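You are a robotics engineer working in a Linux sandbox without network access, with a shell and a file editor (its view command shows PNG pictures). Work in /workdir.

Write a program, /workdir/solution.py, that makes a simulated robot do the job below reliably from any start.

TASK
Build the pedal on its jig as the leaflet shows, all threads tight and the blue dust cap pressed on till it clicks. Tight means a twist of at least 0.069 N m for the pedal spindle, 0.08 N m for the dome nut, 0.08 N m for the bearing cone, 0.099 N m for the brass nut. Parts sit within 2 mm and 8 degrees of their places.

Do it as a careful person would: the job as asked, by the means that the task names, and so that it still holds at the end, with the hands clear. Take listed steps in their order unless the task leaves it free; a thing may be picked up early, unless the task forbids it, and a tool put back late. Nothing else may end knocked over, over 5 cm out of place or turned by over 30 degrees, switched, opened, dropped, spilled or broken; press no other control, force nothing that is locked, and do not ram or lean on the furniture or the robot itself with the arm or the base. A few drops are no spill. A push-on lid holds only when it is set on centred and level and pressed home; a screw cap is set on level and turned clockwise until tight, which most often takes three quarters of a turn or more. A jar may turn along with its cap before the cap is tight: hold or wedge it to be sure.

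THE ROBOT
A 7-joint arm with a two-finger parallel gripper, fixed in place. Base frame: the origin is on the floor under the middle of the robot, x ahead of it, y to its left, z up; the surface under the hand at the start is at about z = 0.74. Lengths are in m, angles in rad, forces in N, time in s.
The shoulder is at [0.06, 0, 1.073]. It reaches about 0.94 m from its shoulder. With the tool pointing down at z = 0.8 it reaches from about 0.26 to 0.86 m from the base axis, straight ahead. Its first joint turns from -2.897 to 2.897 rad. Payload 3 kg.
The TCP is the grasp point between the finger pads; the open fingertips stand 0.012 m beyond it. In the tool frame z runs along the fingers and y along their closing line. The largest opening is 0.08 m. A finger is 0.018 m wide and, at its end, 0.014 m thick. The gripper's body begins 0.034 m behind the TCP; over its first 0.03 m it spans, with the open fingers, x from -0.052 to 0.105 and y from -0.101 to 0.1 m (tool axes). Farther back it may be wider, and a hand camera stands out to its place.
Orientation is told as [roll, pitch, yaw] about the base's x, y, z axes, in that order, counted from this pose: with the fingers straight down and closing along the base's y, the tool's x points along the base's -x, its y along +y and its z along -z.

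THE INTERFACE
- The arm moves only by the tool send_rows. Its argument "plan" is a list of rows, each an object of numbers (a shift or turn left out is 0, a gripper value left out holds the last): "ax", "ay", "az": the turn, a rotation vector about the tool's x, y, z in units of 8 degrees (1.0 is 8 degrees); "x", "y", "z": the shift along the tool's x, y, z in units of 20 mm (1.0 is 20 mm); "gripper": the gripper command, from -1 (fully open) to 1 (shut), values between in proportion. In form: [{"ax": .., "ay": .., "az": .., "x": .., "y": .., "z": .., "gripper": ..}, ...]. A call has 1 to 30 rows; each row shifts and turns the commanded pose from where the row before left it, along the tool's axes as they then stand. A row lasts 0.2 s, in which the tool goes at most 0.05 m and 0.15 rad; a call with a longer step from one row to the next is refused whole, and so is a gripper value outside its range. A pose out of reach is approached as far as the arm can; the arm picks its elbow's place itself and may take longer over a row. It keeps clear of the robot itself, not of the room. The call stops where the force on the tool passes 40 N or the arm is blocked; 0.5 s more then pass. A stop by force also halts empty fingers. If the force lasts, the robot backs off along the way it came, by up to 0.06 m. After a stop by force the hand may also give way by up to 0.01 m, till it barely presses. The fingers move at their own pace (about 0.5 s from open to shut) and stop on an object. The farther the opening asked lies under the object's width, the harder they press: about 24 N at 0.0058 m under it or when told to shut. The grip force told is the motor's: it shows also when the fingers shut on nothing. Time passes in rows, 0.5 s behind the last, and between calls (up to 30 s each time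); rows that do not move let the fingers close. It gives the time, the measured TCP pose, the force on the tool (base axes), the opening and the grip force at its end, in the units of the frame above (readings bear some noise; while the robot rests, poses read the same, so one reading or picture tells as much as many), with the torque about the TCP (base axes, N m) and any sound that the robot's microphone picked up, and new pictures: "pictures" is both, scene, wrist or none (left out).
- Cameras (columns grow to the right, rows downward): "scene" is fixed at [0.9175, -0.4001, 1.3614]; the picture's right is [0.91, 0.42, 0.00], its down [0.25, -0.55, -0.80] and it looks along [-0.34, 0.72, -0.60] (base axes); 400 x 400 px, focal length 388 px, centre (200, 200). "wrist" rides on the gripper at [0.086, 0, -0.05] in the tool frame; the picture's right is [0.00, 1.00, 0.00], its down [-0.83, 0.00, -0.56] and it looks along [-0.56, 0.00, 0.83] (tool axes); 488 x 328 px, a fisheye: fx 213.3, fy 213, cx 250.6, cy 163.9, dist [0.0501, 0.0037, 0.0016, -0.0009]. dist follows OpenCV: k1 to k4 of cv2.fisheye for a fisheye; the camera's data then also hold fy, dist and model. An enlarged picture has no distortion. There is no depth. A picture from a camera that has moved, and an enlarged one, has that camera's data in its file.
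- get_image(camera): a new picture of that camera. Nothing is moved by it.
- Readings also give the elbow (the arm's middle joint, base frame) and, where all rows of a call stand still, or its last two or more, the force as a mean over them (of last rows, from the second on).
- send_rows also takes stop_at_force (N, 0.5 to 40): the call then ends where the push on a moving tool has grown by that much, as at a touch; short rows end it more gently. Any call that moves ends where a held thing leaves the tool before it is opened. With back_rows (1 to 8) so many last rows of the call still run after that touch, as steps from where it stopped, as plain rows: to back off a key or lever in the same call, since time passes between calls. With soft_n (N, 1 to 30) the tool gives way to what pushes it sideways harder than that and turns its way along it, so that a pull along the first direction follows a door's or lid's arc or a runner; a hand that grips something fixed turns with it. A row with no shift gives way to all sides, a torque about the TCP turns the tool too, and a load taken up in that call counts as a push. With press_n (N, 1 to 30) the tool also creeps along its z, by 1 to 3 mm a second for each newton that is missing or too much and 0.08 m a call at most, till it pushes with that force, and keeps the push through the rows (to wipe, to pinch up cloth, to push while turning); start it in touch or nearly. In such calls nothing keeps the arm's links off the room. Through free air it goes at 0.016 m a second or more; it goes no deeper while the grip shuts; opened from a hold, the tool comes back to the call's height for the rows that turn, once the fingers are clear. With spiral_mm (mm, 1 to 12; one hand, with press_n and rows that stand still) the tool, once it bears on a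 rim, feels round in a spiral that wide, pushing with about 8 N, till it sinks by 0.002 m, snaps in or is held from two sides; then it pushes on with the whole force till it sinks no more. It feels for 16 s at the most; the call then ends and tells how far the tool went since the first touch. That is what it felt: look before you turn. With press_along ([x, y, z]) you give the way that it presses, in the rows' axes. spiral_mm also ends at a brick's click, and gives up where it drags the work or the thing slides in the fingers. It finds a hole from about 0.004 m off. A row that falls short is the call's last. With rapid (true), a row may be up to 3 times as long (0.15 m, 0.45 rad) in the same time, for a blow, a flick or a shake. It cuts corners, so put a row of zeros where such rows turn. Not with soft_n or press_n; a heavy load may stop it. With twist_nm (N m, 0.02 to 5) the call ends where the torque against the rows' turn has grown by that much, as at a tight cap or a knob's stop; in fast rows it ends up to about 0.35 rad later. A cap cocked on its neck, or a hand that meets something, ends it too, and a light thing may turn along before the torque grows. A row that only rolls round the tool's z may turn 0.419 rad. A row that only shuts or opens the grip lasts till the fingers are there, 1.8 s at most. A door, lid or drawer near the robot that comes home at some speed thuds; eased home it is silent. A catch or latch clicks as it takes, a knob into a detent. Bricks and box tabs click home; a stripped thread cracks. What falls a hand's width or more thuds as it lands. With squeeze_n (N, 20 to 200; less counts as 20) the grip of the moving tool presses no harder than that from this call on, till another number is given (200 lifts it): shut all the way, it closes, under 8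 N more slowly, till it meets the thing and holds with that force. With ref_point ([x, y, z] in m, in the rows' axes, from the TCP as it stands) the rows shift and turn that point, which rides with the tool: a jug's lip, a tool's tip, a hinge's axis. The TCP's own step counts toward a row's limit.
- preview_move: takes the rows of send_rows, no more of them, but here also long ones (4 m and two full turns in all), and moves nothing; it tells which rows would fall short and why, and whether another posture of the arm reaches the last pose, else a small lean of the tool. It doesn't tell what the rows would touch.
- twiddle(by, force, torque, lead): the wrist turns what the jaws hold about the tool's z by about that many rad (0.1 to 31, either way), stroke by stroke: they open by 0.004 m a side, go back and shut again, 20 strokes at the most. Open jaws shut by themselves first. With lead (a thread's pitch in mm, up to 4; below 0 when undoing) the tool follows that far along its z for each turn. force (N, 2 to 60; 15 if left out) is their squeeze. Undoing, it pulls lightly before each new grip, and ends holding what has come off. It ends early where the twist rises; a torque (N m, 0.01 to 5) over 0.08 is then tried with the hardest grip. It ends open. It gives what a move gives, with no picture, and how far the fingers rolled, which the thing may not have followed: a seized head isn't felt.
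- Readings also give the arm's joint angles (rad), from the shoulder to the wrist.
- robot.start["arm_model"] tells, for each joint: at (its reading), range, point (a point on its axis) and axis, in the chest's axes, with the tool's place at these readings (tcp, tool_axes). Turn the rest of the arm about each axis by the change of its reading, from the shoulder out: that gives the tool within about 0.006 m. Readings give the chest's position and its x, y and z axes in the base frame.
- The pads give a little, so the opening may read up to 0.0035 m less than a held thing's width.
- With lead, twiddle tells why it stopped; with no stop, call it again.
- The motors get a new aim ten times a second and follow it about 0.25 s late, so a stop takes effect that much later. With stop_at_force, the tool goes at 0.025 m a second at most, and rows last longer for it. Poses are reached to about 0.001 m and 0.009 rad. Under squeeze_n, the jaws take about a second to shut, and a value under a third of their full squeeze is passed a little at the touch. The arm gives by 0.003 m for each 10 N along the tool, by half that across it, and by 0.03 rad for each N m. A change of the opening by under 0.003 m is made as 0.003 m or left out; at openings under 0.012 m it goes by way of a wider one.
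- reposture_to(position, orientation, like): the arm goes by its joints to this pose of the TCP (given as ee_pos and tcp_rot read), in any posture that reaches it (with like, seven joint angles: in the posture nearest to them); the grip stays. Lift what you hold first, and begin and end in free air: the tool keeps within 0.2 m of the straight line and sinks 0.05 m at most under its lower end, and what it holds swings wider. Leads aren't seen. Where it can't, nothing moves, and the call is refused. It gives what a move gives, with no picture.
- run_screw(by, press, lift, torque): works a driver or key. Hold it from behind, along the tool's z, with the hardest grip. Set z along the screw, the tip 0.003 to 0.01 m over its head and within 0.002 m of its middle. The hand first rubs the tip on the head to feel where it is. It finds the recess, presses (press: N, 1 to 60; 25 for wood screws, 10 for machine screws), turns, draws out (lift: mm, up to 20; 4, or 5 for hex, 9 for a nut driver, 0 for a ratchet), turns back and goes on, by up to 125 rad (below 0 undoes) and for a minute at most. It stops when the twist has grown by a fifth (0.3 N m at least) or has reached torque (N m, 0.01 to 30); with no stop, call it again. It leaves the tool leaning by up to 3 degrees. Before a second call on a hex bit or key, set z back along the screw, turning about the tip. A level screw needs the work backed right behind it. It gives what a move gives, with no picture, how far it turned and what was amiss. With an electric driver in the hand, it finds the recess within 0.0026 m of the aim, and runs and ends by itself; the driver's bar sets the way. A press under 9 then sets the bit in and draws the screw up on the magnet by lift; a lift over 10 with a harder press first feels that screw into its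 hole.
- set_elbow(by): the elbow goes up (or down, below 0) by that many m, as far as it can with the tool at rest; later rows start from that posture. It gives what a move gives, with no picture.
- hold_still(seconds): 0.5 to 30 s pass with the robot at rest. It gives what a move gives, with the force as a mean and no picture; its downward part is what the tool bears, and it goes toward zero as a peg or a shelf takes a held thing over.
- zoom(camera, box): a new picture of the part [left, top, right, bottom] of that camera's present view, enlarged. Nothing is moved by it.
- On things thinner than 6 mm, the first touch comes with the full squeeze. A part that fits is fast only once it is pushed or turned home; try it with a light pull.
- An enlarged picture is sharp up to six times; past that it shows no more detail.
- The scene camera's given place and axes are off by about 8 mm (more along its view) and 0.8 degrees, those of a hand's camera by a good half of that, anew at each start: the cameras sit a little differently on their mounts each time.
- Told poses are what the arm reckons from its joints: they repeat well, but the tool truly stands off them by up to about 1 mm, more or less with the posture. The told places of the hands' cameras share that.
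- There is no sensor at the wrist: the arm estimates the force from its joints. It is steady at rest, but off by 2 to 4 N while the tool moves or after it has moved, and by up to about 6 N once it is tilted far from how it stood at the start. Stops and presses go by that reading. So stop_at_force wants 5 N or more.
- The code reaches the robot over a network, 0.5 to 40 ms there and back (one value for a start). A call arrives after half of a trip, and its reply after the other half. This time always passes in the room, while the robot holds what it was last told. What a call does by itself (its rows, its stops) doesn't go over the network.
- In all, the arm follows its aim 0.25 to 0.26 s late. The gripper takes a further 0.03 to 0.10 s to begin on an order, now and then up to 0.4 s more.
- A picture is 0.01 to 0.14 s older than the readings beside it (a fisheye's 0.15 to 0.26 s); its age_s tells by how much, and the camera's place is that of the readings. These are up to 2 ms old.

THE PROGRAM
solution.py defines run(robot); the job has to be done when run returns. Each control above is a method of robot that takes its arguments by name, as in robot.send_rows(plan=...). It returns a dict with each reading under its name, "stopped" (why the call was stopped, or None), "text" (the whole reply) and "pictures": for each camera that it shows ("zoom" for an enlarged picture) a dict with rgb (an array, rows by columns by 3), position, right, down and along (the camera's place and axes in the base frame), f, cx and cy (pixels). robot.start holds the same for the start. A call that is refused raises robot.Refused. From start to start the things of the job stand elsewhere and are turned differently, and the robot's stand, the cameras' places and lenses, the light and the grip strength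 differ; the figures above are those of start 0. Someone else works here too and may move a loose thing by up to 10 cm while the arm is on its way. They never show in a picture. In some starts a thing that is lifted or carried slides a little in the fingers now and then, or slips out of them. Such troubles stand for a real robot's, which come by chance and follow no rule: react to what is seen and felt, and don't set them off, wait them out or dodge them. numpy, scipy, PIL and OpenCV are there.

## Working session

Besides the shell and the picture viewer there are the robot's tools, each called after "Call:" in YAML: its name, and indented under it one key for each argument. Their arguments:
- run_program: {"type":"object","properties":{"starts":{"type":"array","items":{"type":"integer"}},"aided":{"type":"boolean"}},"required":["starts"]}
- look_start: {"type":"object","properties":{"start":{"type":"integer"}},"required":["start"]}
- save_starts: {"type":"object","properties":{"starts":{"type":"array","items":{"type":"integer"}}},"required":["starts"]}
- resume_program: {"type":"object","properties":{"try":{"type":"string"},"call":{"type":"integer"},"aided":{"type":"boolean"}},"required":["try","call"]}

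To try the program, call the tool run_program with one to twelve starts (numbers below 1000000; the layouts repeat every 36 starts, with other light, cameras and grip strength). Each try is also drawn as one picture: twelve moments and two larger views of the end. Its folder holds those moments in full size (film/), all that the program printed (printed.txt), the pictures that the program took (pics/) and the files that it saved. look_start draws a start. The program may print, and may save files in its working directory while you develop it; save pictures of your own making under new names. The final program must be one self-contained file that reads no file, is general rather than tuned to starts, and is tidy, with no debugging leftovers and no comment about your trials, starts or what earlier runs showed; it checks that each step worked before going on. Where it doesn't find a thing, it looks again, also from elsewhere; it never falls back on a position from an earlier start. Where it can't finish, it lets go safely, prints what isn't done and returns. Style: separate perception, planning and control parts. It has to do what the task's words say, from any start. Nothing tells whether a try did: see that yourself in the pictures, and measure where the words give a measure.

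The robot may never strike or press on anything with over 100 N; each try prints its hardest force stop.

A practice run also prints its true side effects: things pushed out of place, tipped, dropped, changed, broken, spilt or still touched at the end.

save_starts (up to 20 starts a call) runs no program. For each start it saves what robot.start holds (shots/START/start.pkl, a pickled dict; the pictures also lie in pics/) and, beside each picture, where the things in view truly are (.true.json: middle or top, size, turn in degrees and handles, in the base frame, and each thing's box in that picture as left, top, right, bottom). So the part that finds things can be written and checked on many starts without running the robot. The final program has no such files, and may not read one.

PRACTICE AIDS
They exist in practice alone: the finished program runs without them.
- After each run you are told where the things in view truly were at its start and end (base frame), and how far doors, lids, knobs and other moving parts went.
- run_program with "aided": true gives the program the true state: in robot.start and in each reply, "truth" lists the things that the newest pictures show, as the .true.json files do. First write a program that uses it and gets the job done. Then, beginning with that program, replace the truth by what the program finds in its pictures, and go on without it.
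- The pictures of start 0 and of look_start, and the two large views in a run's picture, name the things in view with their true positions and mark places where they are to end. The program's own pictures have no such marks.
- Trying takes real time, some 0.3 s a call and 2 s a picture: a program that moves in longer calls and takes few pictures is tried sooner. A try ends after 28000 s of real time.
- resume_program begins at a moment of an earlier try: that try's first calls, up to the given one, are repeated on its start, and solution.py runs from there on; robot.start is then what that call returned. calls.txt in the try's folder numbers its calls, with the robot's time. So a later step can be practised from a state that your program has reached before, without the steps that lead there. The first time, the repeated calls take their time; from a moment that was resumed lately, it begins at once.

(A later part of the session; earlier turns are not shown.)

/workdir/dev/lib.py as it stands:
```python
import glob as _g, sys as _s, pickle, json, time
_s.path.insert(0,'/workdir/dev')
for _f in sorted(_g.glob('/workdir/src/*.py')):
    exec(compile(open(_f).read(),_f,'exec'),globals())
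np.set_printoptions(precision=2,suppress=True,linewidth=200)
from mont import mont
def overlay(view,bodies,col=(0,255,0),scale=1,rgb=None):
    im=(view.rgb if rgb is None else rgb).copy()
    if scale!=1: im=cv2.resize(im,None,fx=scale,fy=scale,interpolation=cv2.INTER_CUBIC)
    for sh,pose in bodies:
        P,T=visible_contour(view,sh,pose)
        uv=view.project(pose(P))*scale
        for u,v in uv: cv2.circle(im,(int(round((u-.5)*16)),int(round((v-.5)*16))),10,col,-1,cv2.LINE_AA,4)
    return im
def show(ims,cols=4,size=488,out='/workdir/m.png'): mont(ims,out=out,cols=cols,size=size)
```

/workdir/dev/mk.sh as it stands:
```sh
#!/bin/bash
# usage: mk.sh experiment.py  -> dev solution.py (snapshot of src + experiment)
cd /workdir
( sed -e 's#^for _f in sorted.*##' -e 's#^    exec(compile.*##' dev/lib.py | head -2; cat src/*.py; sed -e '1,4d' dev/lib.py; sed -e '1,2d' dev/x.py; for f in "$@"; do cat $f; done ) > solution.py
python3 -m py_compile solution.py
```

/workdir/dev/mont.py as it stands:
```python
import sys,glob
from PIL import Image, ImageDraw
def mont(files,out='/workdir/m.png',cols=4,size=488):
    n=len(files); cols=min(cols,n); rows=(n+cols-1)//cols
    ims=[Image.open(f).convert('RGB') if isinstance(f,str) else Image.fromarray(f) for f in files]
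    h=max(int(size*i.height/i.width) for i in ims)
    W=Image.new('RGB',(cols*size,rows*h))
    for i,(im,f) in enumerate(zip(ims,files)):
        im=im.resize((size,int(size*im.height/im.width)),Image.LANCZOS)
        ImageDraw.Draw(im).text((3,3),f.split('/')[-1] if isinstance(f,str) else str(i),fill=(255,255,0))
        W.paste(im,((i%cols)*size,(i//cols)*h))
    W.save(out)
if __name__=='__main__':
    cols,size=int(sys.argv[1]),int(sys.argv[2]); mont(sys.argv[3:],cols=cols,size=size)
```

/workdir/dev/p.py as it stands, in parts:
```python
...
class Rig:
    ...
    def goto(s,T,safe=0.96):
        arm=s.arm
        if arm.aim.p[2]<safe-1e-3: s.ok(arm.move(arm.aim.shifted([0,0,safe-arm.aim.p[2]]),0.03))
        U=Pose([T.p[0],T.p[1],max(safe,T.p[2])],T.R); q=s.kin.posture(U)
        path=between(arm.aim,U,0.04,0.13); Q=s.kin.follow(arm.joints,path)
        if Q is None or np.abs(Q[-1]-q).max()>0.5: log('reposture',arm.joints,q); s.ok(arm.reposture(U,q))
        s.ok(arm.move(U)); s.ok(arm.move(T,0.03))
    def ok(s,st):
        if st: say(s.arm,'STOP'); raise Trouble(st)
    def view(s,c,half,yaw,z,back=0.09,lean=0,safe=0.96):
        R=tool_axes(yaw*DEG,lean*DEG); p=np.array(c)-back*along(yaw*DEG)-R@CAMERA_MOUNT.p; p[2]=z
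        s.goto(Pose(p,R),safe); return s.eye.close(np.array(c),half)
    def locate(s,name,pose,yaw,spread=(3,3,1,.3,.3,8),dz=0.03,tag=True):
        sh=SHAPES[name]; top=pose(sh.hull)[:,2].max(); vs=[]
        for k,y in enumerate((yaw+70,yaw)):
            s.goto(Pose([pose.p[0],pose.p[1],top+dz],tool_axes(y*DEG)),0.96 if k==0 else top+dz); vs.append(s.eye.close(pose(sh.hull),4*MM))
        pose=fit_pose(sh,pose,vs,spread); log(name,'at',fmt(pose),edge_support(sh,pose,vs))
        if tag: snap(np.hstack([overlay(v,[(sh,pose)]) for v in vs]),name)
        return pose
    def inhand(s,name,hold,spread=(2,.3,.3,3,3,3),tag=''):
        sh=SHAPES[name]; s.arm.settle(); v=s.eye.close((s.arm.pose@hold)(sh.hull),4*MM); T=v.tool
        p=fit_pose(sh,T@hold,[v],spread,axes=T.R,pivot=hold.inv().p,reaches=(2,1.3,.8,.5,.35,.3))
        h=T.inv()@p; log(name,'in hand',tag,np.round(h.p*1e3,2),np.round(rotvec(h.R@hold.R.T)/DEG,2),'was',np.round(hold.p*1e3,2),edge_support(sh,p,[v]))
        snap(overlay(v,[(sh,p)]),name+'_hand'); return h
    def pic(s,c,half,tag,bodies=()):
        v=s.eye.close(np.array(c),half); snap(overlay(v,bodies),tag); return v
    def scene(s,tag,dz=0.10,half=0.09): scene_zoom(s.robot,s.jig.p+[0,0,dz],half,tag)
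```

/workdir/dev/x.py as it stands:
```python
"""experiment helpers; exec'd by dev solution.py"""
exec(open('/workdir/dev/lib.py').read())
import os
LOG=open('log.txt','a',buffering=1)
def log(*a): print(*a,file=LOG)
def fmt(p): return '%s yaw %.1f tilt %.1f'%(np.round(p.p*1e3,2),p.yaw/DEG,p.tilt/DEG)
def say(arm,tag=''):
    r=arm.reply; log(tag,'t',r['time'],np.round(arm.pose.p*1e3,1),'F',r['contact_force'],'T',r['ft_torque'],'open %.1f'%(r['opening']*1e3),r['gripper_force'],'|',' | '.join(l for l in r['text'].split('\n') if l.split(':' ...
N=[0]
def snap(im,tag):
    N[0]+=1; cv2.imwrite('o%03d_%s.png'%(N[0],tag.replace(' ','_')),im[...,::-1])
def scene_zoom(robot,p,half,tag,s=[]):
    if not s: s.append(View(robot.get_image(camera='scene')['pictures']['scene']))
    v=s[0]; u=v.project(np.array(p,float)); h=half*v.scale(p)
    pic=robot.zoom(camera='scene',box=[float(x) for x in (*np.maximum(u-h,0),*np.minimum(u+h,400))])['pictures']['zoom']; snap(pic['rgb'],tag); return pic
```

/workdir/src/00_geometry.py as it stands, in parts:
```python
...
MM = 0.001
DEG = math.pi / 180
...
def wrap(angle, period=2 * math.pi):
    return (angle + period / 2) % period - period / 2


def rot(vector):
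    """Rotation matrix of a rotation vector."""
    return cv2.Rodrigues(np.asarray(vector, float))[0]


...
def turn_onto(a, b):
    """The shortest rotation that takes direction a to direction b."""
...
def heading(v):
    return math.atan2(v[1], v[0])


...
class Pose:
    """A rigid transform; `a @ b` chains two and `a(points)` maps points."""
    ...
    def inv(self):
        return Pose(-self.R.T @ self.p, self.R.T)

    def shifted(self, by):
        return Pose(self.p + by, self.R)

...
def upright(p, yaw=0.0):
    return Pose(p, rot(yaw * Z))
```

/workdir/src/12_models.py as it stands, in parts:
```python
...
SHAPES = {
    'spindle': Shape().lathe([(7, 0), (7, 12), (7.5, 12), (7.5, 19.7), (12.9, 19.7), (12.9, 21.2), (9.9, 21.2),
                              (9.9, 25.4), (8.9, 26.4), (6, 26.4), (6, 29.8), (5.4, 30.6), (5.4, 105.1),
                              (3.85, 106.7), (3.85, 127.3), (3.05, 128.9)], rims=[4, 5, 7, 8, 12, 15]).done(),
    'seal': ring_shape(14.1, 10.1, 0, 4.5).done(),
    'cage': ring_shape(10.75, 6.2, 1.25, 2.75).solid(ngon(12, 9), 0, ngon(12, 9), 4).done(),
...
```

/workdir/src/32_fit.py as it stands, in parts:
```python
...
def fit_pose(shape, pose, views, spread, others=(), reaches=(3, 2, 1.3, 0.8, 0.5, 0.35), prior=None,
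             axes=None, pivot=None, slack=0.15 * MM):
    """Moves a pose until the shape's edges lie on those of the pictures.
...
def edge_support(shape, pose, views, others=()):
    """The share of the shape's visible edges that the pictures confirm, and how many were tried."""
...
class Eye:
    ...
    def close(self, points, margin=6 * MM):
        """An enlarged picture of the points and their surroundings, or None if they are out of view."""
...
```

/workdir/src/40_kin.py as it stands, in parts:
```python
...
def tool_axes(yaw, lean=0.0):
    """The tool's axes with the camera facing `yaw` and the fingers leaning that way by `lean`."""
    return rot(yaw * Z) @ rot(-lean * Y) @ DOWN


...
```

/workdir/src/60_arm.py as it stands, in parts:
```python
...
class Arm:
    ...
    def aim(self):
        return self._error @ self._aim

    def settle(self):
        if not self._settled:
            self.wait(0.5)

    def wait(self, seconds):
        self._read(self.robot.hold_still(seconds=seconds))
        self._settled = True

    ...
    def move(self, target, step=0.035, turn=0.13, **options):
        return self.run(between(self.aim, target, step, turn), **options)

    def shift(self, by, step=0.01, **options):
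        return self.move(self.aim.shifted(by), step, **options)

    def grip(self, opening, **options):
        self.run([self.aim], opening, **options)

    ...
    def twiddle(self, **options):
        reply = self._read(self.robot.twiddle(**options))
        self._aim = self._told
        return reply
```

```bash
cd /workdir/runs/011_start17; cat log.txt; cat calls.txt | cut -c1-150 | tail -22; python3 ../../dev/mont.py 4 488 o*.png
```

```text
spindle at [414.49 530.58 751.74] yaw -0.0 tilt 0.1 (np.float64(0.8372000989909597), 629)
pre t 13.9 [414.2 530.1 850. ] F [1.1, -0.4, 0.2] T [0.03, 0.1, 0.03] open 29.8 0.1 | mean force: [1.15, -0.46, 0.23]
closed t 14.9 [414.2 530.1 850. ] F [1.2, -0.5, 0.4] T [0.03, 0.1, 0.04] open 11.1 36.9 | mean force: [1.15, -0.49, 0.21]
spindle in hand  [-0.59 -0.05 98.2 ] [ 0.03  0.08 -0.  ] was [-0.47  0.   98.08] (np.float64(0.7782732437031136), 269)
lifted t 17.6 [414.6 530.1 880. ] F [1.4, -0.7, -1.0] T [0.21, 0.11, -0.03] open 11.1 36.9 | 
spindle in hand  [-0.7  -0.06 98.32] [ 0.    0.07 -0.  ] was [-0.59 -0.05 98.2 ] (np.float64(0.7779609149909454), 269)
spindle in hand  [-0.67  0.03 98.4 ] [-0.04  0.11 -0.03] was [-0.7  -0.06 98.32] (np.float64(0.7478039783783093), 267)
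over t 24.6 [575.9 349.5 889.4] F [-0.8, 0.2, -1.8] T [0.1, 0.0, 0.03] open 11.1 37.3 | mean force: [-0.62, 0.21, -1.88]
[-0.34  0.24 51.23] yaw 45.1 tilt 0.2
down t 26.3 [576.1 349.3 879.6] F [0.5, 0.4, 0.7] T [0.18, 0.01, 0.06] open 11.1 37.5 | stopped in row 5: the force on the tool changed by as much as was asked; the commanded pose now lies on the row's line, as far along as the tool got
[-0.02  0.48 41.2 ] yaw 45.1 tilt 0.2
tw t 92.3 [576.5 349.8 875.8] F [0.3, 0.0, 1.1] T [0.14, 0.07, 0.05] open 19.0 0.1 | mean force: [0.62, 0.06, 0.76] | fingers rolled: 18.151 | strokes: 7
[ 0.8  -0.33 37.59] yaw -96.1 tilt 0.2
tw t 155.5 [576.7 349.9 873.8] F [0.7, 0.1, 0.7] T [0.18, 0.16, 0.05] open 19.0 0.0 | mean force: [0.52, 0.0, 0.34] | fingers rolled: 15.708 | strokes: 6
[-0.8   0.55 35.59] yaw -96.6 tilt 1.1
tw t 189.2 [576.7 349.9 873.4] F [0.0, -1.0, 0.4] T [0.17, 0.09, -0.02] open 19.0 0.1 | mean force: [0.02, -0.98, 0.44] | fingers rolled: 3.211 | strokes: 4 | stopped: the twist at the wrist rose to the torque asked for
[ 0.02  1.06 35.17] yaw 56.0 tilt 0.2
tw t 201.0 [576.7 349.9 873.4] F [-0.1, -0.4, -0.3] T [0.2, 0.04, -0.1] open 19.0 0.1 | mean force: [-0.13, -0.37, -0.23] | fingers rolled: 0.017 | strokes: 2 | stopped: the twist at the wrist rose to the torque asked for
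[ 0.05  1.06 35.17] yaw 53.3 tilt 0.2
18 18.6 s zoom
19 20.2 s send_rows
20 22.1 s send_rows
21 23.6 s send_rows
22 24.6 s hold_still
23 24.6 s zoom
24 24.7 s zoom
25 26.3 s send_rows
26 27.3 s hold_still
27 27.3 s zoom
28 92.3 s twiddle
29 93.3 s hold_still
30 93.3 s zoom
31 155.5 s twiddle
32 156.5 s hold_still
33 156.5 s zoom
34 189.2 s twiddle
35 190.2 s hold_still
36 190.2 s zoom
37 201.0 s twiddle
38 202.1 s hold_still
39 202.1 s zoom
```

View /workdir/m.png

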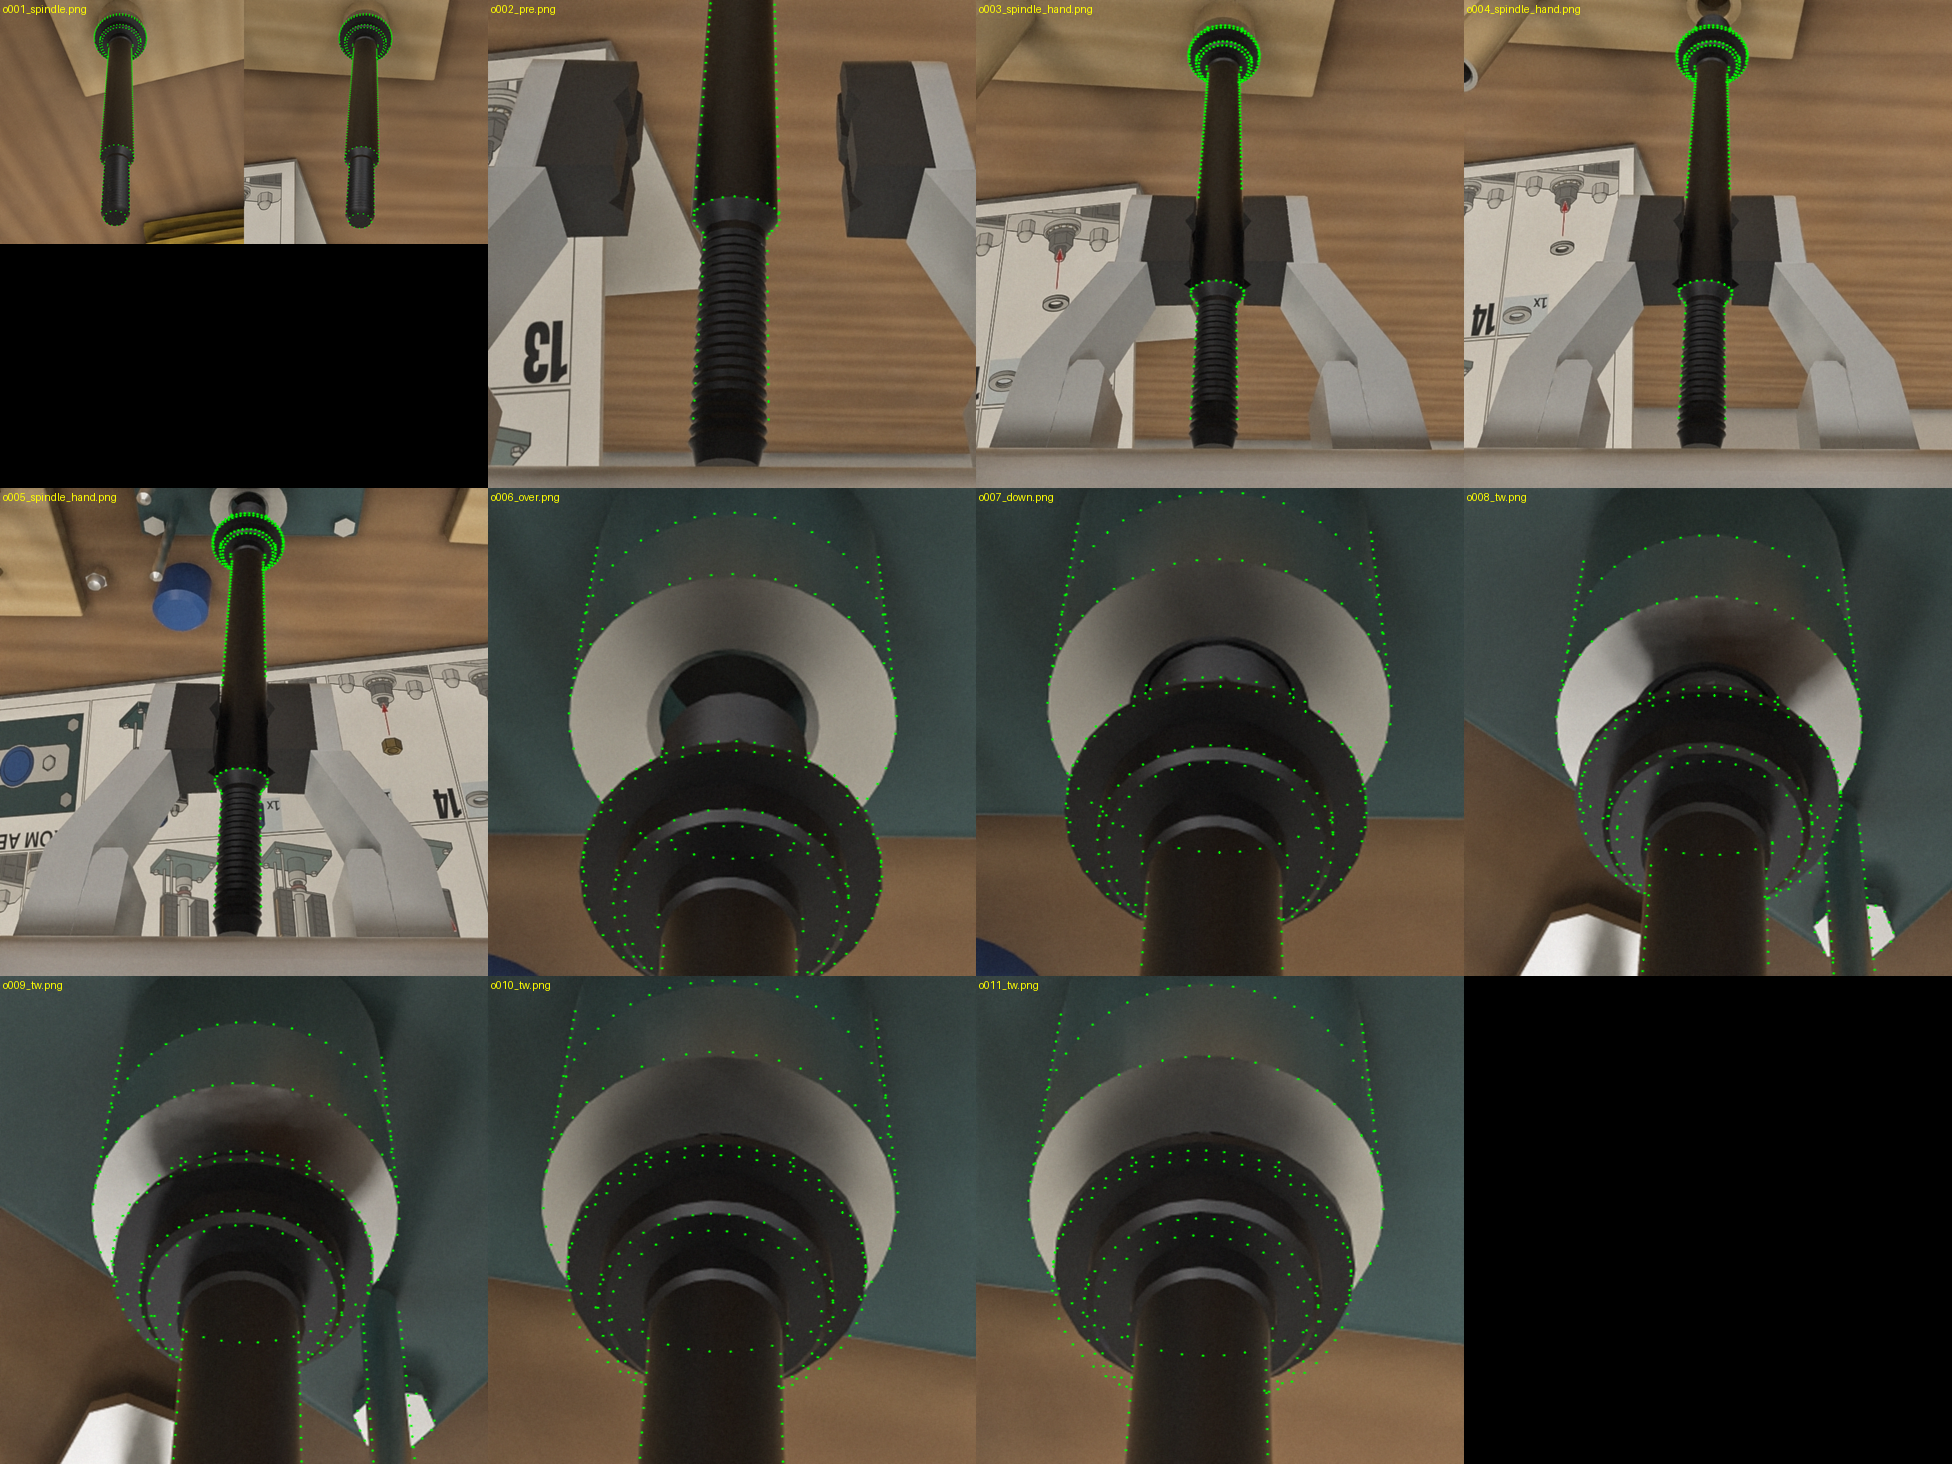

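```bash
cd /workdir; cat >> dev/p.py <<'E'
    def take(s,name,pose,yaw,z,width,off=(0,0),squeeze=200,spread=(3,3,.7,.3,.3,8),ydeg=None,dz=0.03,lift=0.03):
        arm=s.arm; sh=SHAPES[name]; arm.grip(0.08)
        pose=s.locate(name,pose,yaw,spread,dz=dz)
        if ydeg is not None: yaw=(pose.yaw+ydeg*DEG+round((yaw*DEG-pose.yaw-ydeg*DEG)/math.pi)*math.pi)/DEG
        G=Pose(pose([off[0],off[1],z]),tool_axes(yaw*DEG))
        arm.grip(min(0.08,width+0.012)); s.ok(arm.move(G.shifted([0,0,dz]))); s.ok(arm.move(G,0.006,stop_at_force=12)); arm.settle(); say(arm,'pre')
        v=s.pic(G.p,0.03,'pre',[(sh,pose)])
        arm.grip(0.0,squeeze_n=squeeze); say(arm,'closed')
        hold=v.tool.inv()@pose
        hold=s.inhand(name,hold,(1,1,.3,2,2,2),tag='closed')
        s.ok(arm.shift([0,0,lift],0.005)); say(arm,'lifted')
        return s.inhand(name,hold,(1,.3,.3,2,2,2),tag='lifted')
    def carry(s,name,hold,z,yaw=None,xy=(0,0),tool_yaw=45,safe=1.0):
        """bring the held part upright over the jig"""
        arm=s.arm; T=Pose(arm.aim.p,tool_axes(tool_yaw*DEG)); R=(T@hold).R; R=turn_onto(R[:,2],Z)@R
        if yaw is not None: R=rot(wrap(s.jig.yaw+yaw*DEG-heading(R[:,0]),math.pi if name!='block' else 2*math.pi)*Z)@R
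        s.target=Pose(s.jig([xy[0],xy[1],z]),R)
        s.goto(s.target@hold.inv(),safe); hold=s.inhand(name,hold,(1,.3,.3,2,2,2),tag='over')
        s.ok(arm.move(s.target@hold.inv())); arm.settle(); s.where(hold,'over'); return hold
    def where(s,hold,tag): log(tag,'part in jig',fmt(s.jig.inv()@s.arm.pose@hold))
    def lower(s,hold,z,force=8,step=0.005):
        st=s.arm.move(Pose([*s.target.p[:2],s.jig.p[2]+z],s.target.R)@hold.inv(),step,stop_at_force=force); s.arm.settle(); say(s.arm,'lowered'); s.where(hold,'lowered'); return st
    def release(s,by=0.005):
        s.arm.grip(min(0.08,s.arm.opening+by)); say(s.arm,'released')
    def check(s,name,pose,tag='check',spread=(1,1,3,5,5,5),others=()):
        sh=SHAPES[name]; v=s.eye.close(pose(sh.hull),6*MM); p=fit_pose(sh,pose,[v],spread,others=others)
        log(name,tag,fmt(s.jig.inv()@p),edge_support(sh,p,[v],others)); snap(overlay(v,[(sh,p)]),name+tag)
E
cat > dev/t2.py <<'E'
def run(robot):
    r=Rig(robot); arm=r.arm; jig=r.jig
    sp=jig@Pose([0,0,0.0344]); O=[(SHAPES['spindle'],sp)]
    for name,p,w,zs in (('seal',[0.272,0.425,0.764],0.028,0.0556),('cage',[0.312,0.38,0.762],0.0215,0.0608)):
        r.ok(arm.shift([0,0,0.05]))
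        hold=r.take(name,upright(p),45,0.0105,w,squeeze=20,spread=(3,3,.7,.3,.3,.01))
        hold=r.carry(name,hold,0.170)
        r.lower(hold,0.1335-hold.p[2]); r.pic(arm.pose.p,0.03,'low',O)
        r.release(); arm.wait(1); say(arm,'after')
        r.check(name,jig@Pose([0,0,zs]),others=O); r.scene(name,0.06,0.04)
    r.ok(arm.shift([0,0,0.05]))
    hold=r.take('rod plate',upright([0.535,0.25,0.740],57*DEG),-33,0.072,0.066,ydeg=90,spread=(3,3,.5,.5,.5,5),lift=0.05)
    hold=r.carry('rod plate',hold,0.168,yaw=0,safe=1.03)
    r.lower(hold,0.058); r.pic(jig([0,0,0.1]),0.05,'low',O)
    r.release(); r.check('rod plate',jig@Pose([0,0,0.060]),others=O); r.scene('rod',0.1,0.07)
    r.ok(arm.shift([0,0,0.06]))
    hold=r.take('barrel',upright([0.471,0.467,0.750]),135,0.065,0.017,spread=(3,3,.5,.5,.5,.01),lift=0.05)
    hold=r.carry('barrel',hold,0.168,tool_yaw=135,safe=1.03)
    r.lower(hold,0.066); r.pic(jig([0,0,0.1]),0.05,'low',O)
    r.release(); r.check('barrel',jig@Pose([0,0,0.067]),others=O); r.scene('barrel',0.1,0.07)
    r.ok(arm.shift([0,0,0.06]))
E
dev/mk.sh dev/p.py dev/t2.py
```

```text
(no output)
```

Call:
resume_program:
  try: "011_start17"
  call: 38

```text
start 17: the program ran to its end; ended at 358 s after 149 calls; force stops 0; side effects: none; picture: runs/012_start17/film.png
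truly, at the start (base frame, m): red seal ring middle [0.272, 0.425, 0.766], turned -49.0 degrees; ball cage middle [0.312, 0.38, 0.764], turned -49.0 degrees; ball cage middle [0.352, 0.335, 0.764], turned -49.0 degrees; rod plate middle [0.535, 0.25, 0.783], turned 57.0 degrees; pedal barrel middle [0.471, 0.467, 0.785], turned -49.0 degrees; rubber block middle [0.468, 0.342, 0.775], turned -144.0 degrees; amber reflector middle [0.67, 0.257, 0.779], turned -45.0 degrees; rubber block middle [0.622, 0.046, 0.775], turned -105.0 degrees; amber reflector middle [0.711, 0.216, 0.779], turned -45.0 degrees; cup plate middle [0.351, 0.415, 0.767], turned -49.0 degrees; cone washer middle [0.668, 0.173, 0.763], turned -45.0 degrees; pedal spindle middle [0.414, 0.53, 0.816], turned -49.0 degrees; dome nut middle [0.817, 0.24, 0.756], turned -150.0 degrees; dome nut middle [0.689, 0.337, 0.746], turned -163.0 degrees; bearing cone middle [0.627, 0.214, 0.766], turned -45.0 degrees; brass nut middle [0.709, 0.132, 0.763], turned -45.0 degrees
truly, at the end (base frame, m): red seal ring middle [0.576, 0.35, 0.798], turned -49.0 degrees; ball cage middle [0.352, 0.335, 0.764], turned -49.0 degrees; rod plate middle [0.576, 0.35, 0.843], turned 135.0 degrees; pedal barrel middle [0.576, 0.35, 0.842], turned -46.0 degrees; rubber block middle [0.468, 0.342, 0.775], turned -144.0 degrees; amber reflector middle [0.67, 0.257, 0.779], turned -45.0 degrees; rubber block middle [0.622, 0.046, 0.775], turned -105.0 degrees; amber reflector middle [0.711, 0.216, 0.779], turned -45.0 degrees; cup plate middle [0.351, 0.415, 0.767], turned -49.0 degrees; cone washer middle [0.668, 0.173, 0.763], turned -45.0 degrees; pedal spindle middle [0.576, 0.35, 0.839], turned -35.0 degrees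; dome nut middle [0.817, 0.24, 0.756], turned -150.0 degrees; dome nut middle [0.689, 0.337, 0.746], turned -163.0 degrees; bearing cone middle [0.627, 0.214, 0.766], turned -45.0 degrees; brass nut middle [0.709, 0.132, 0.763], turned -45.0 degrees; blue dust cap middle [0.659, 0.378, 0.754], turned -74.0 degrees
```

```bash
cd /workdir/runs/012_start17; sed -e 's/np.float64//g' -e 's/ | mean force.*//' log.txt | cut -c1-220;  python3 ../../dev/mont.py 6 330 o*.png
```

```text
seal at [272.69 425.12 764.27] yaw 0.0 tilt 0.0 ((0.9252950047112579), 415)
pre t 219.3 [272.6 425.6 775.4] F [0.9, -0.9, 0.3] T [0.26, 0.07, -0.08] open 39.9 0.1
closed t 220.6 [272.6 425.6 775.4] F [0.9, -0.9, 0.4] T [0.26, 0.08, -0.08] open 27.4 17.7
seal in hand closed [ 0.56 -0.04 10.89] [-0.18 -0.03  0.01] was [ 0.35 -0.37 11.07] ((0.8694332034327532), 168)
lifted t 223.4 [272.1 425.5 804.7] F [-0.5, -0.6, -0.6] T [0.23, -0.05, 0.0] open 27.4 17.5 | 
seal in hand lifted [ 0.61 -0.03 10.83] [-0.01  0.12  0.  ] was [ 0.56 -0.04 10.89] ((0.8113056691446401), 168)
seal in hand over [ 0.58 -0.05 10.84] [ 0.02  0.13 -0.01] was [ 0.61 -0.03 10.83] ((0.8095068805697629), 168)
over part in jig [  0.37  -0.05 170.24] yaw 45.0 tilt 0.3
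lowered t 236.0 [577.3 350.1 874.2] F [0.3, -0.4, -0.7] T [0.29, 0.06, -0.03] open 27.4 17.6
lowered part in jig [  0.44   0.32 123.54] yaw 45.0 tilt 0.3
released t 237.0 [577.3 350.2 874.3] F [0.2, -0.5, -0.7] T [0.29, 0.05, -0.02] open 32.5 0.1
after t 238.5 [577.3 350.2 874.2] F [0.4, -0.3, -0.7] T [0.28, 0.07, -0.02] open 32.5 0.1
seal check [ 0.18  0.03 55.79] yaw -0.0 tilt 0.3 ((0.9404842843979019), 184)
cage at [312.21 379.77 762.83] yaw -0.0 tilt 0.8 ((0.800849891439337), 219)
pre t 258.0 [312.1 379.4 774.2] F [0.2, -0.4, 0.4] T [0.16, 0.12, -0.02] open 33.0 0.1
closed t 259.2 [312.1 379.4 774.2] F [0.2, -0.4, 0.5] T [0.16, 0.12, -0.02] open 21.1 18.3
cage in hand closed [ 0.94  0.01 11.12] [0.21 0.62 0.01] was [-0.3  -0.06 11.49] ((0.9160960915988644), 78)
lifted t 261.9 [311.7 379.3 804.3] F [0.5, 0.4, 0.0] T [-0.01, 0.09, -0.12] open 21.1 17.5 | 
cage in hand lifted [ 1.19  0.04 10.94] [-0.08  0.31  0.01] was [ 0.94  0.01 11.12] ((0.9299765991621166), 78)
cage in hand over [ 0.87  0.03 11.1 ] [-0.07 -0.13 -0.02] was [ 1.19  0.04 10.94] ((0.9369719991811908), 78)
over part in jig [ -0.25  -0.15 171.08] yaw 45.1 tilt 0.1
lowered t 274.3 [577.1 350.1 886.3] F [1.2, 0.0, 1.4] T [0.26, 0.08, -0.01] open 20.9 17.6
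lowered part in jig [  0.24  -0.07 135.39] yaw 44.9 tilt 0.1
released t 275.2 [577.1 350.1 886.4] F [0.8, -0.4, 1.8] T [0.25, 0.09, -0.01] open 25.8 0.1
after t 276.7 [577.1 350.1 886.3] F [0.7, -0.4, 1.7] T [0.25, 0.08, -0.01] open 25.8 0.0
cage check [ 0.09 -1.86 64.03] yaw 0.0 tilt 0.1 ((0.9452262667174368), 100)
reposture [ 0.9   0.35 -0.4   2.27  0.24  0.56 -0.33] [ 0.48  0.32 -0.    2.27 -0.    0.55  1.06]
rod plate at [534.81 250.03 740.02] yaw 57.4 tilt 0.1 ((0.825944406524849), 1172)
pre t 293.0 [534.7 250.2 812.1] F [-1.4, 0.7, 0.5] T [0.12, -0.22, 0.11] open 80.1 0.0
closed t 294.4 [534.7 250.2 812. ] F [-0.3, 0.9, -0.4] T [0.09, -0.13, 0.04] open 65.6 37.1
rod plate in hand closed [-0.36 -0.02 72.11] [0.1  0.07 0.46] was [-0.36  0.01 71.92] ((0.8976565880393275), 557)
lifted t 298.0 [534.4 250.  862.2] F [1.1, -0.2, -2.6] T [0.1, 0.2, -0.01] open 65.6 37.2 | 
rod plate in hand lifted [-0.45 -0.04 72.2 ] [ 0.   -0.04 -0.02] was [-0.36 -0.02 72.11] ((0.9125933675178622), 558)
rod plate in hand over [-0.48 -0.07 72.32] [0.02 0.08 0.02] was [-0.45 -0.04 72.2 ] ((0.9108185823771803), 558)
over part in jig [  0.24   0.5  168.15] yaw 179.7 tilt 0.3
lowered t 313.5 [576.3 350.  872.3] F [0.3, -0.3, 0.1] T [0.24, -0.05, 0.06] open 65.6 37.2
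lowered part in jig [-0.13  0.88 60.15] yaw -179.8 tilt 0.2
released t 314.4 [576.3 350.  872.3] F [0.3, -0.3, 0.0] T [0.24, -0.04, 0.07] open 70.7 0.0
rod plate check [-0.22  0.5  60.34] yaw 0.2 tilt 0.1 ((0.8955576809194371), 570)
reposture [ 0.47  0.34  0.14  1.91 -0.06  0.89 -0.16] [ 0.85  0.34 -0.    1.91  0.    0.89 -2.73]
barrel at [470.68 466.62 750.53] yaw 0.0 tilt 0.1 ((0.7476369976641406), 350)
pre t 335.1 [470.6 467.1 815.4] F [1.5, 0.1, 0.0] T [0.09, 0.18, -0.08] open 28.6 0.1
closed t 336.1 [470.6 467.1 815.4] F [1.4, 0.1, 0.0] T [0.11, 0.17, -0.08] open 16.2 37.2
barrel in hand closed [ 0.69  0.23 65.17] [-0.2  -0.2  -0.01] was [ 0.27  0.22 64.82] ((0.7461377849495944), 137)
lifted t 339.6 [470.5 466.2 865.1] F [-0.7, -1.3, -1.1] T [0.24, -0.07, -0.16] open 16.2 37.1 | 
barrel in hand lifted [ 0.75  0.17 65.13] [ 0.07 -0.1   0.02] was [ 0.69  0.23 65.17] ((0.8818225100277244), 137)
barrel in hand over [ 1.87  0.04 65.68] [0.14 1.56 0.01] was [ 0.75  0.17 65.13] ((0.8391222018822618), 137)
over part in jig [ -0.29   0.11 168.57] yaw 45.1 tilt 0.1
lowered t 353.6 [576.  350.1 874.9] F [0.6, -0.5, 0.1] T [0.19, 0.1, -0.04] open 16.0 37.3
lowered part in jig [ 0.26  0.14 69.38] yaw 45.0 tilt 0.2
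released t 354.9 [576.  350.1 874.8] F [0.7, -0.3, 0.0] T [0.19, 0.1, -0.04] open 21.1 0.1
barrel check [-0.09  0.22 67.56] yaw -0.0 tilt 0.0 ((0.8601996349726804), 159)
```

View /workdir/m.png

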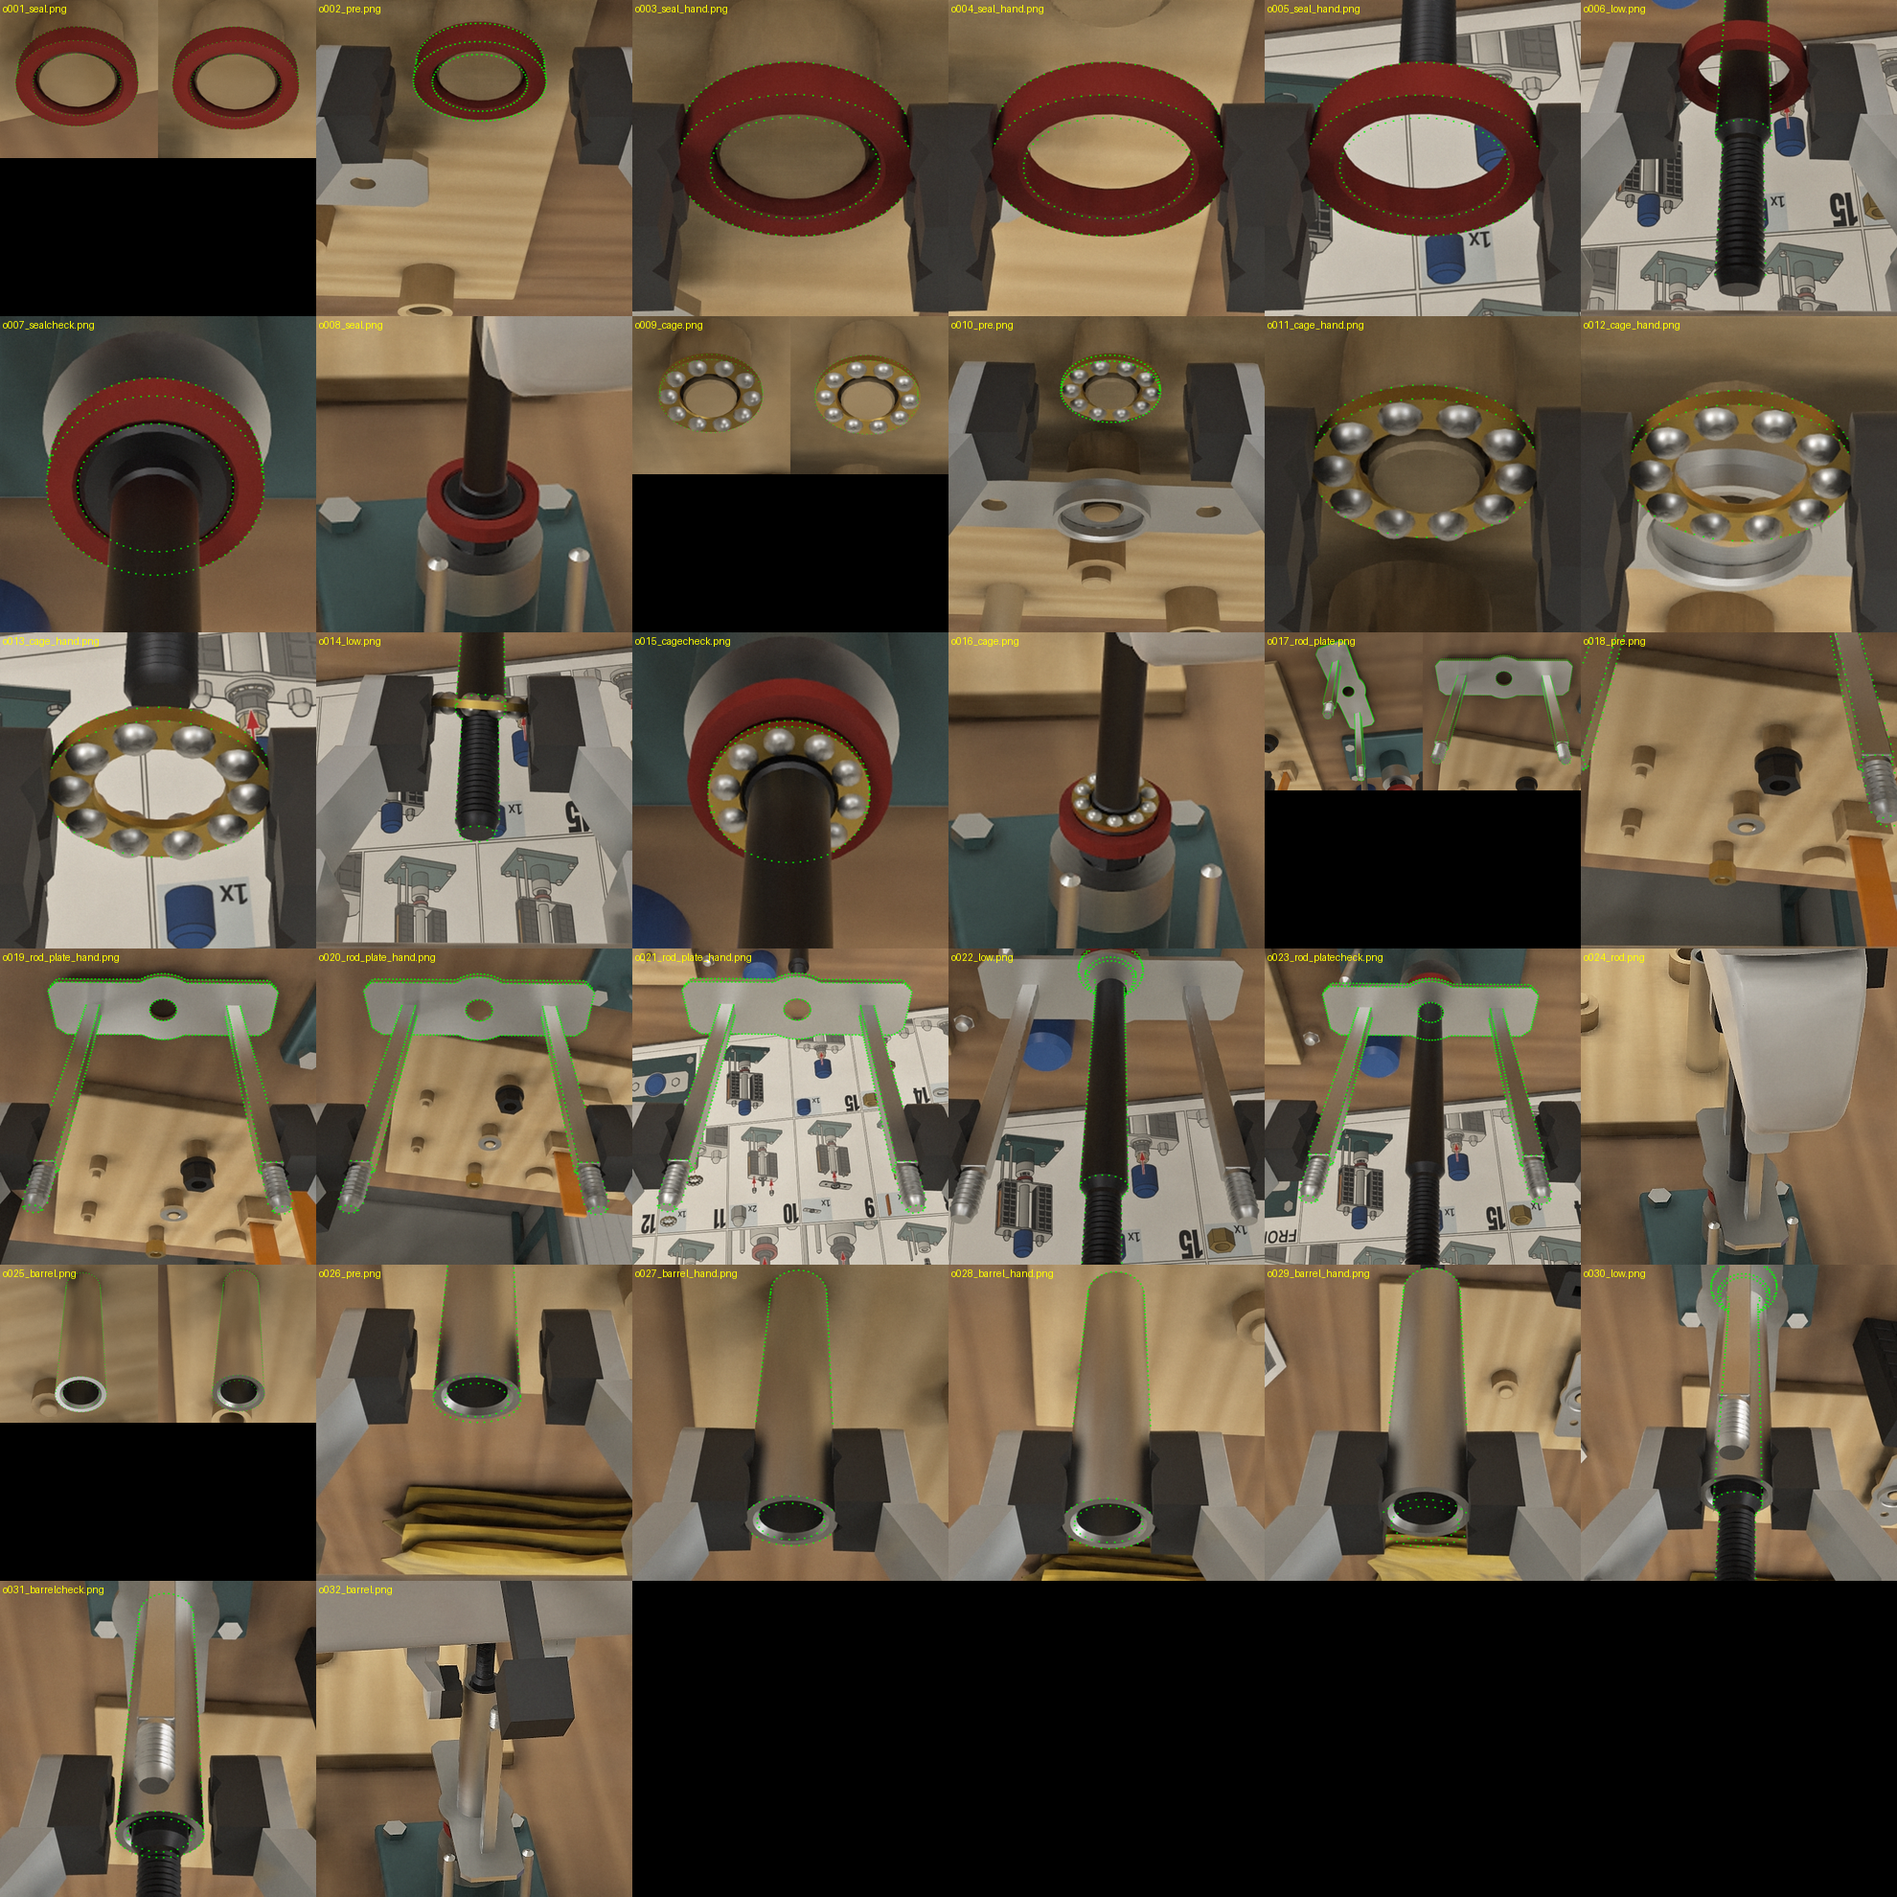

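```bash
cd /workdir; tail -2 runs/012_start17/calls.txt
cat > dev/t3.py <<'E'
def run(robot):
    r=Rig(robot); arm=r.arm; jig=r.jig
    sp=jig@Pose([0,0,0.0344]); O=[(SHAPES['spindle'],sp),(SHAPES['barrel'],jig@Pose([0,0,0.0674]))]
    rp=jig@Pose([0,0,0.0603])
    vs=[r.view(jig([0,0,0.11]),0.045,y,0.95) for y in (100,0)]
    rp=fit_pose(SHAPES['rod plate'],rp,vs,(1,1,1,1,1,4),O); log('rod plate',fmt(jig.inv()@rp)); O.append((SHAPES['rod plate'],rp))
    B=[]
    for side,p,a,ty in ((1,[0.4704,0.3433,0.740],-144,135),(-1,[0.6229,0.0493,0.740],-105,-45)):
        hold=r.take('block',upright(p,a*DEG),a+180,0.064,0.026,ydeg=180,spread=(3,3,.5,.3,.3,5),lift=0.05)
        seat=jig.inv()@rp@upright([side*0.03,0,0.007],0 if side>0 else math.pi)
        hold=r.carry('block',hold,0.150,yaw=seat.yaw/DEG,xy=seat.p[:2],tool_yaw=ty,safe=1.03)
        r.pic(jig([side*.03,0,0.15]),0.02,'over',[(SHAPES['block'],arm.pose@hold),O[2]])
        r.lower(hold,0.066)
        r.release(); r.check('block',jig@seat,others=O); B.append(jig@seat)
        r.ok(arm.shift([0,0,0.06]))
    r.scene('blocks',0.1,0.07)
    for k,(p,ty) in enumerate((([0.670,0.257,0.750],135),([0.711,0.216,0.750],-45))):
        vs=[r.view(B[k]([0,0,0.06]),0.025,y,0.93) for y in ((60,135) if k==0 else (30,-45))]
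        b=fit_pose(SHAPES['block'],B[k],vs,(1,1,.5,1,1,5),O); log('block',fmt(jig.inv()@b)); snap(np.hstack([overlay(v,[(SHAPES['block'],b)]) for v in vs]),'blk')
        hold=r.take('reflector',upright(p,-45*DEG),-45,0.061,0.016,ydeg=0,spread=(2,2,.5,2,2,5),lift=0.04)
        seat=jig.inv()@b@Pose([0.01335,0,0.0698])
        hold=r.carry('reflector',hold,seat.p[2]+0.003,yaw=seat.yaw/DEG,xy=seat.p[:2],tool_yaw=ty,safe=1.03)
        log('slot',fmt(seat))
        r.pic(jig(seat.p),0.015,'over',[(SHAPES['reflector'],arm.pose@hold),(SHAPES['block'],b)])
        r.lower(hold,seat.p[2]-0.048,6,0.003); r.pic(jig(seat.p),0.025,'low')
        r.release(); r.check('reflector',b@Pose([0.01335,0,0.0112]),others=O)
        r.ok(arm.shift([0,0,0.06]))
    r.scene('refl',0.1,0.07)
    hold=r.take('cup plate',upright([0.351,0.415,0.764],-49*DEG),-49,0.0105,0.034,ydeg=0,spread=(3,3,.5,.5,.5,5))
    seat=jig.inv()@rp
    hold=r.carry('cup plate',hold,0.167,yaw=seat.yaw/DEG,xy=seat.p[:2],tool_yaw=-45)
    r.lower(hold,0.135,8,0.003); r.pic(jig([0,0,.14]),0.045,'low')
    r.release(); r.check('cup plate',rp@Pose([0,0,0.077]),others=O)
    r.ok(arm.shift([0,0,0.06])); r.scene('cup',0.12,0.07)
E
dev/mk.sh dev/p.py dev/t3.py
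```

```text
186 355.9 s zoom
187 357.6 s send_rows
```

Call:
resume_program:
  try: "012_start17"
  call: 149

```text
start 17: the program crashed; ended at 428 s after 105 calls; force stops 0; side effects: pedal rod plate is still touched; pedal block is still touched; picture: runs/013_start17/film.png
truly, at the start (base frame, m): red seal ring middle [0.272, 0.425, 0.766], turned -49.0 degrees; ball cage middle [0.312, 0.38, 0.764], turned -49.0 degrees; ball cage middle [0.352, 0.335, 0.764], turned -49.0 degrees; rod plate middle [0.535, 0.25, 0.783], turned 57.0 degrees; pedal barrel middle [0.471, 0.467, 0.785], turned -49.0 degrees; rubber block middle [0.468, 0.342, 0.775], turned -144.0 degrees; amber reflector middle [0.67, 0.257, 0.779], turned -45.0 degrees; rubber block middle [0.622, 0.046, 0.775], turned -105.0 degrees; amber reflector middle [0.711, 0.216, 0.779], turned -45.0 degrees; cup plate middle [0.351, 0.415, 0.767], turned -49.0 degrees; cone washer middle [0.668, 0.173, 0.763], turned -45.0 degrees; pedal spindle middle [0.414, 0.53, 0.816], turned -49.0 degrees; dome nut middle [0.817, 0.24, 0.756], turned -150.0 degrees; dome nut middle [0.689, 0.337, 0.746], turned -163.0 degrees; bearing cone middle [0.627, 0.214, 0.766], turned -45.0 degrees; brass nut middle [0.709, 0.132, 0.763], turned -45.0 degrees
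truly, at the end (base frame, m): ball cage middle [0.352, 0.335, 0.764], turned -49.0 degrees; rod plate middle [0.583, 0.344, 0.845], turned 134.0 degrees; rubber block middle [0.605, 0.32, 0.836], turned -45.0 degrees; amber reflector middle [0.67, 0.257, 0.779], turned -45.0 degrees; amber reflector middle [0.711, 0.216, 0.779], turned -45.0 degrees; cup plate middle [0.351, 0.415, 0.767], turned -49.0 degrees; cone washer middle [0.668, 0.173, 0.763], turned -45.0 degrees; dome nut middle [0.817, 0.24, 0.756], turned -150.0 degrees; dome nut middle [0.689, 0.337, 0.746], turned -163.0 degrees; bearing cone middle [0.627, 0.214, 0.766], turned -45.0 degrees; brass nut middle [0.709, 0.132, 0.763], turned -45.0 degrees; blue dust cap middle [0.659, 0.378, 0.754], turned -74.0 degrees; rubber parts board middle [0.697, 0.202, 0.753], turned -45.0 degrees; pedal leaflet middle [0.753, 0.53, 0.873], turned -35.0 degrees; steel parts board middle [0.383, 0.442, 0.754], turned -49.0 degrees
Traceback (most recent call last):
  File "solution.py", line 956, in run
    hold=r.take('reflector',upright(p,-45*DEG),-45,0.061,0.016,ydeg=0,spread=(2,2,.5,2,2,5),lift=0.04)
  File "solution.py", line 915, in take
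    arm.grip(min(0.08,width+0.012)); s.ok(arm.move(G.shifted([0,0,dz]))); s.ok(arm.move(G,0.006,stop_at_force=12)); arm.settle(); say(arm,'pre')
                                                                          ~~~~^^^^^^^^^^^^^^^^^^^^^^^^^^^^^^^^^^^^
  File "solution.py", line 891, in ok
    if st: say(s.arm,'STOP'); raise Trouble(st)
                              ^^^^^^^^^^^^^^^^^
<run_path>.Trouble: stopped in row 6: the force on the tool changed by as much as was asked; the commanded pose now lies on the row's line, as far along as the tool got
```

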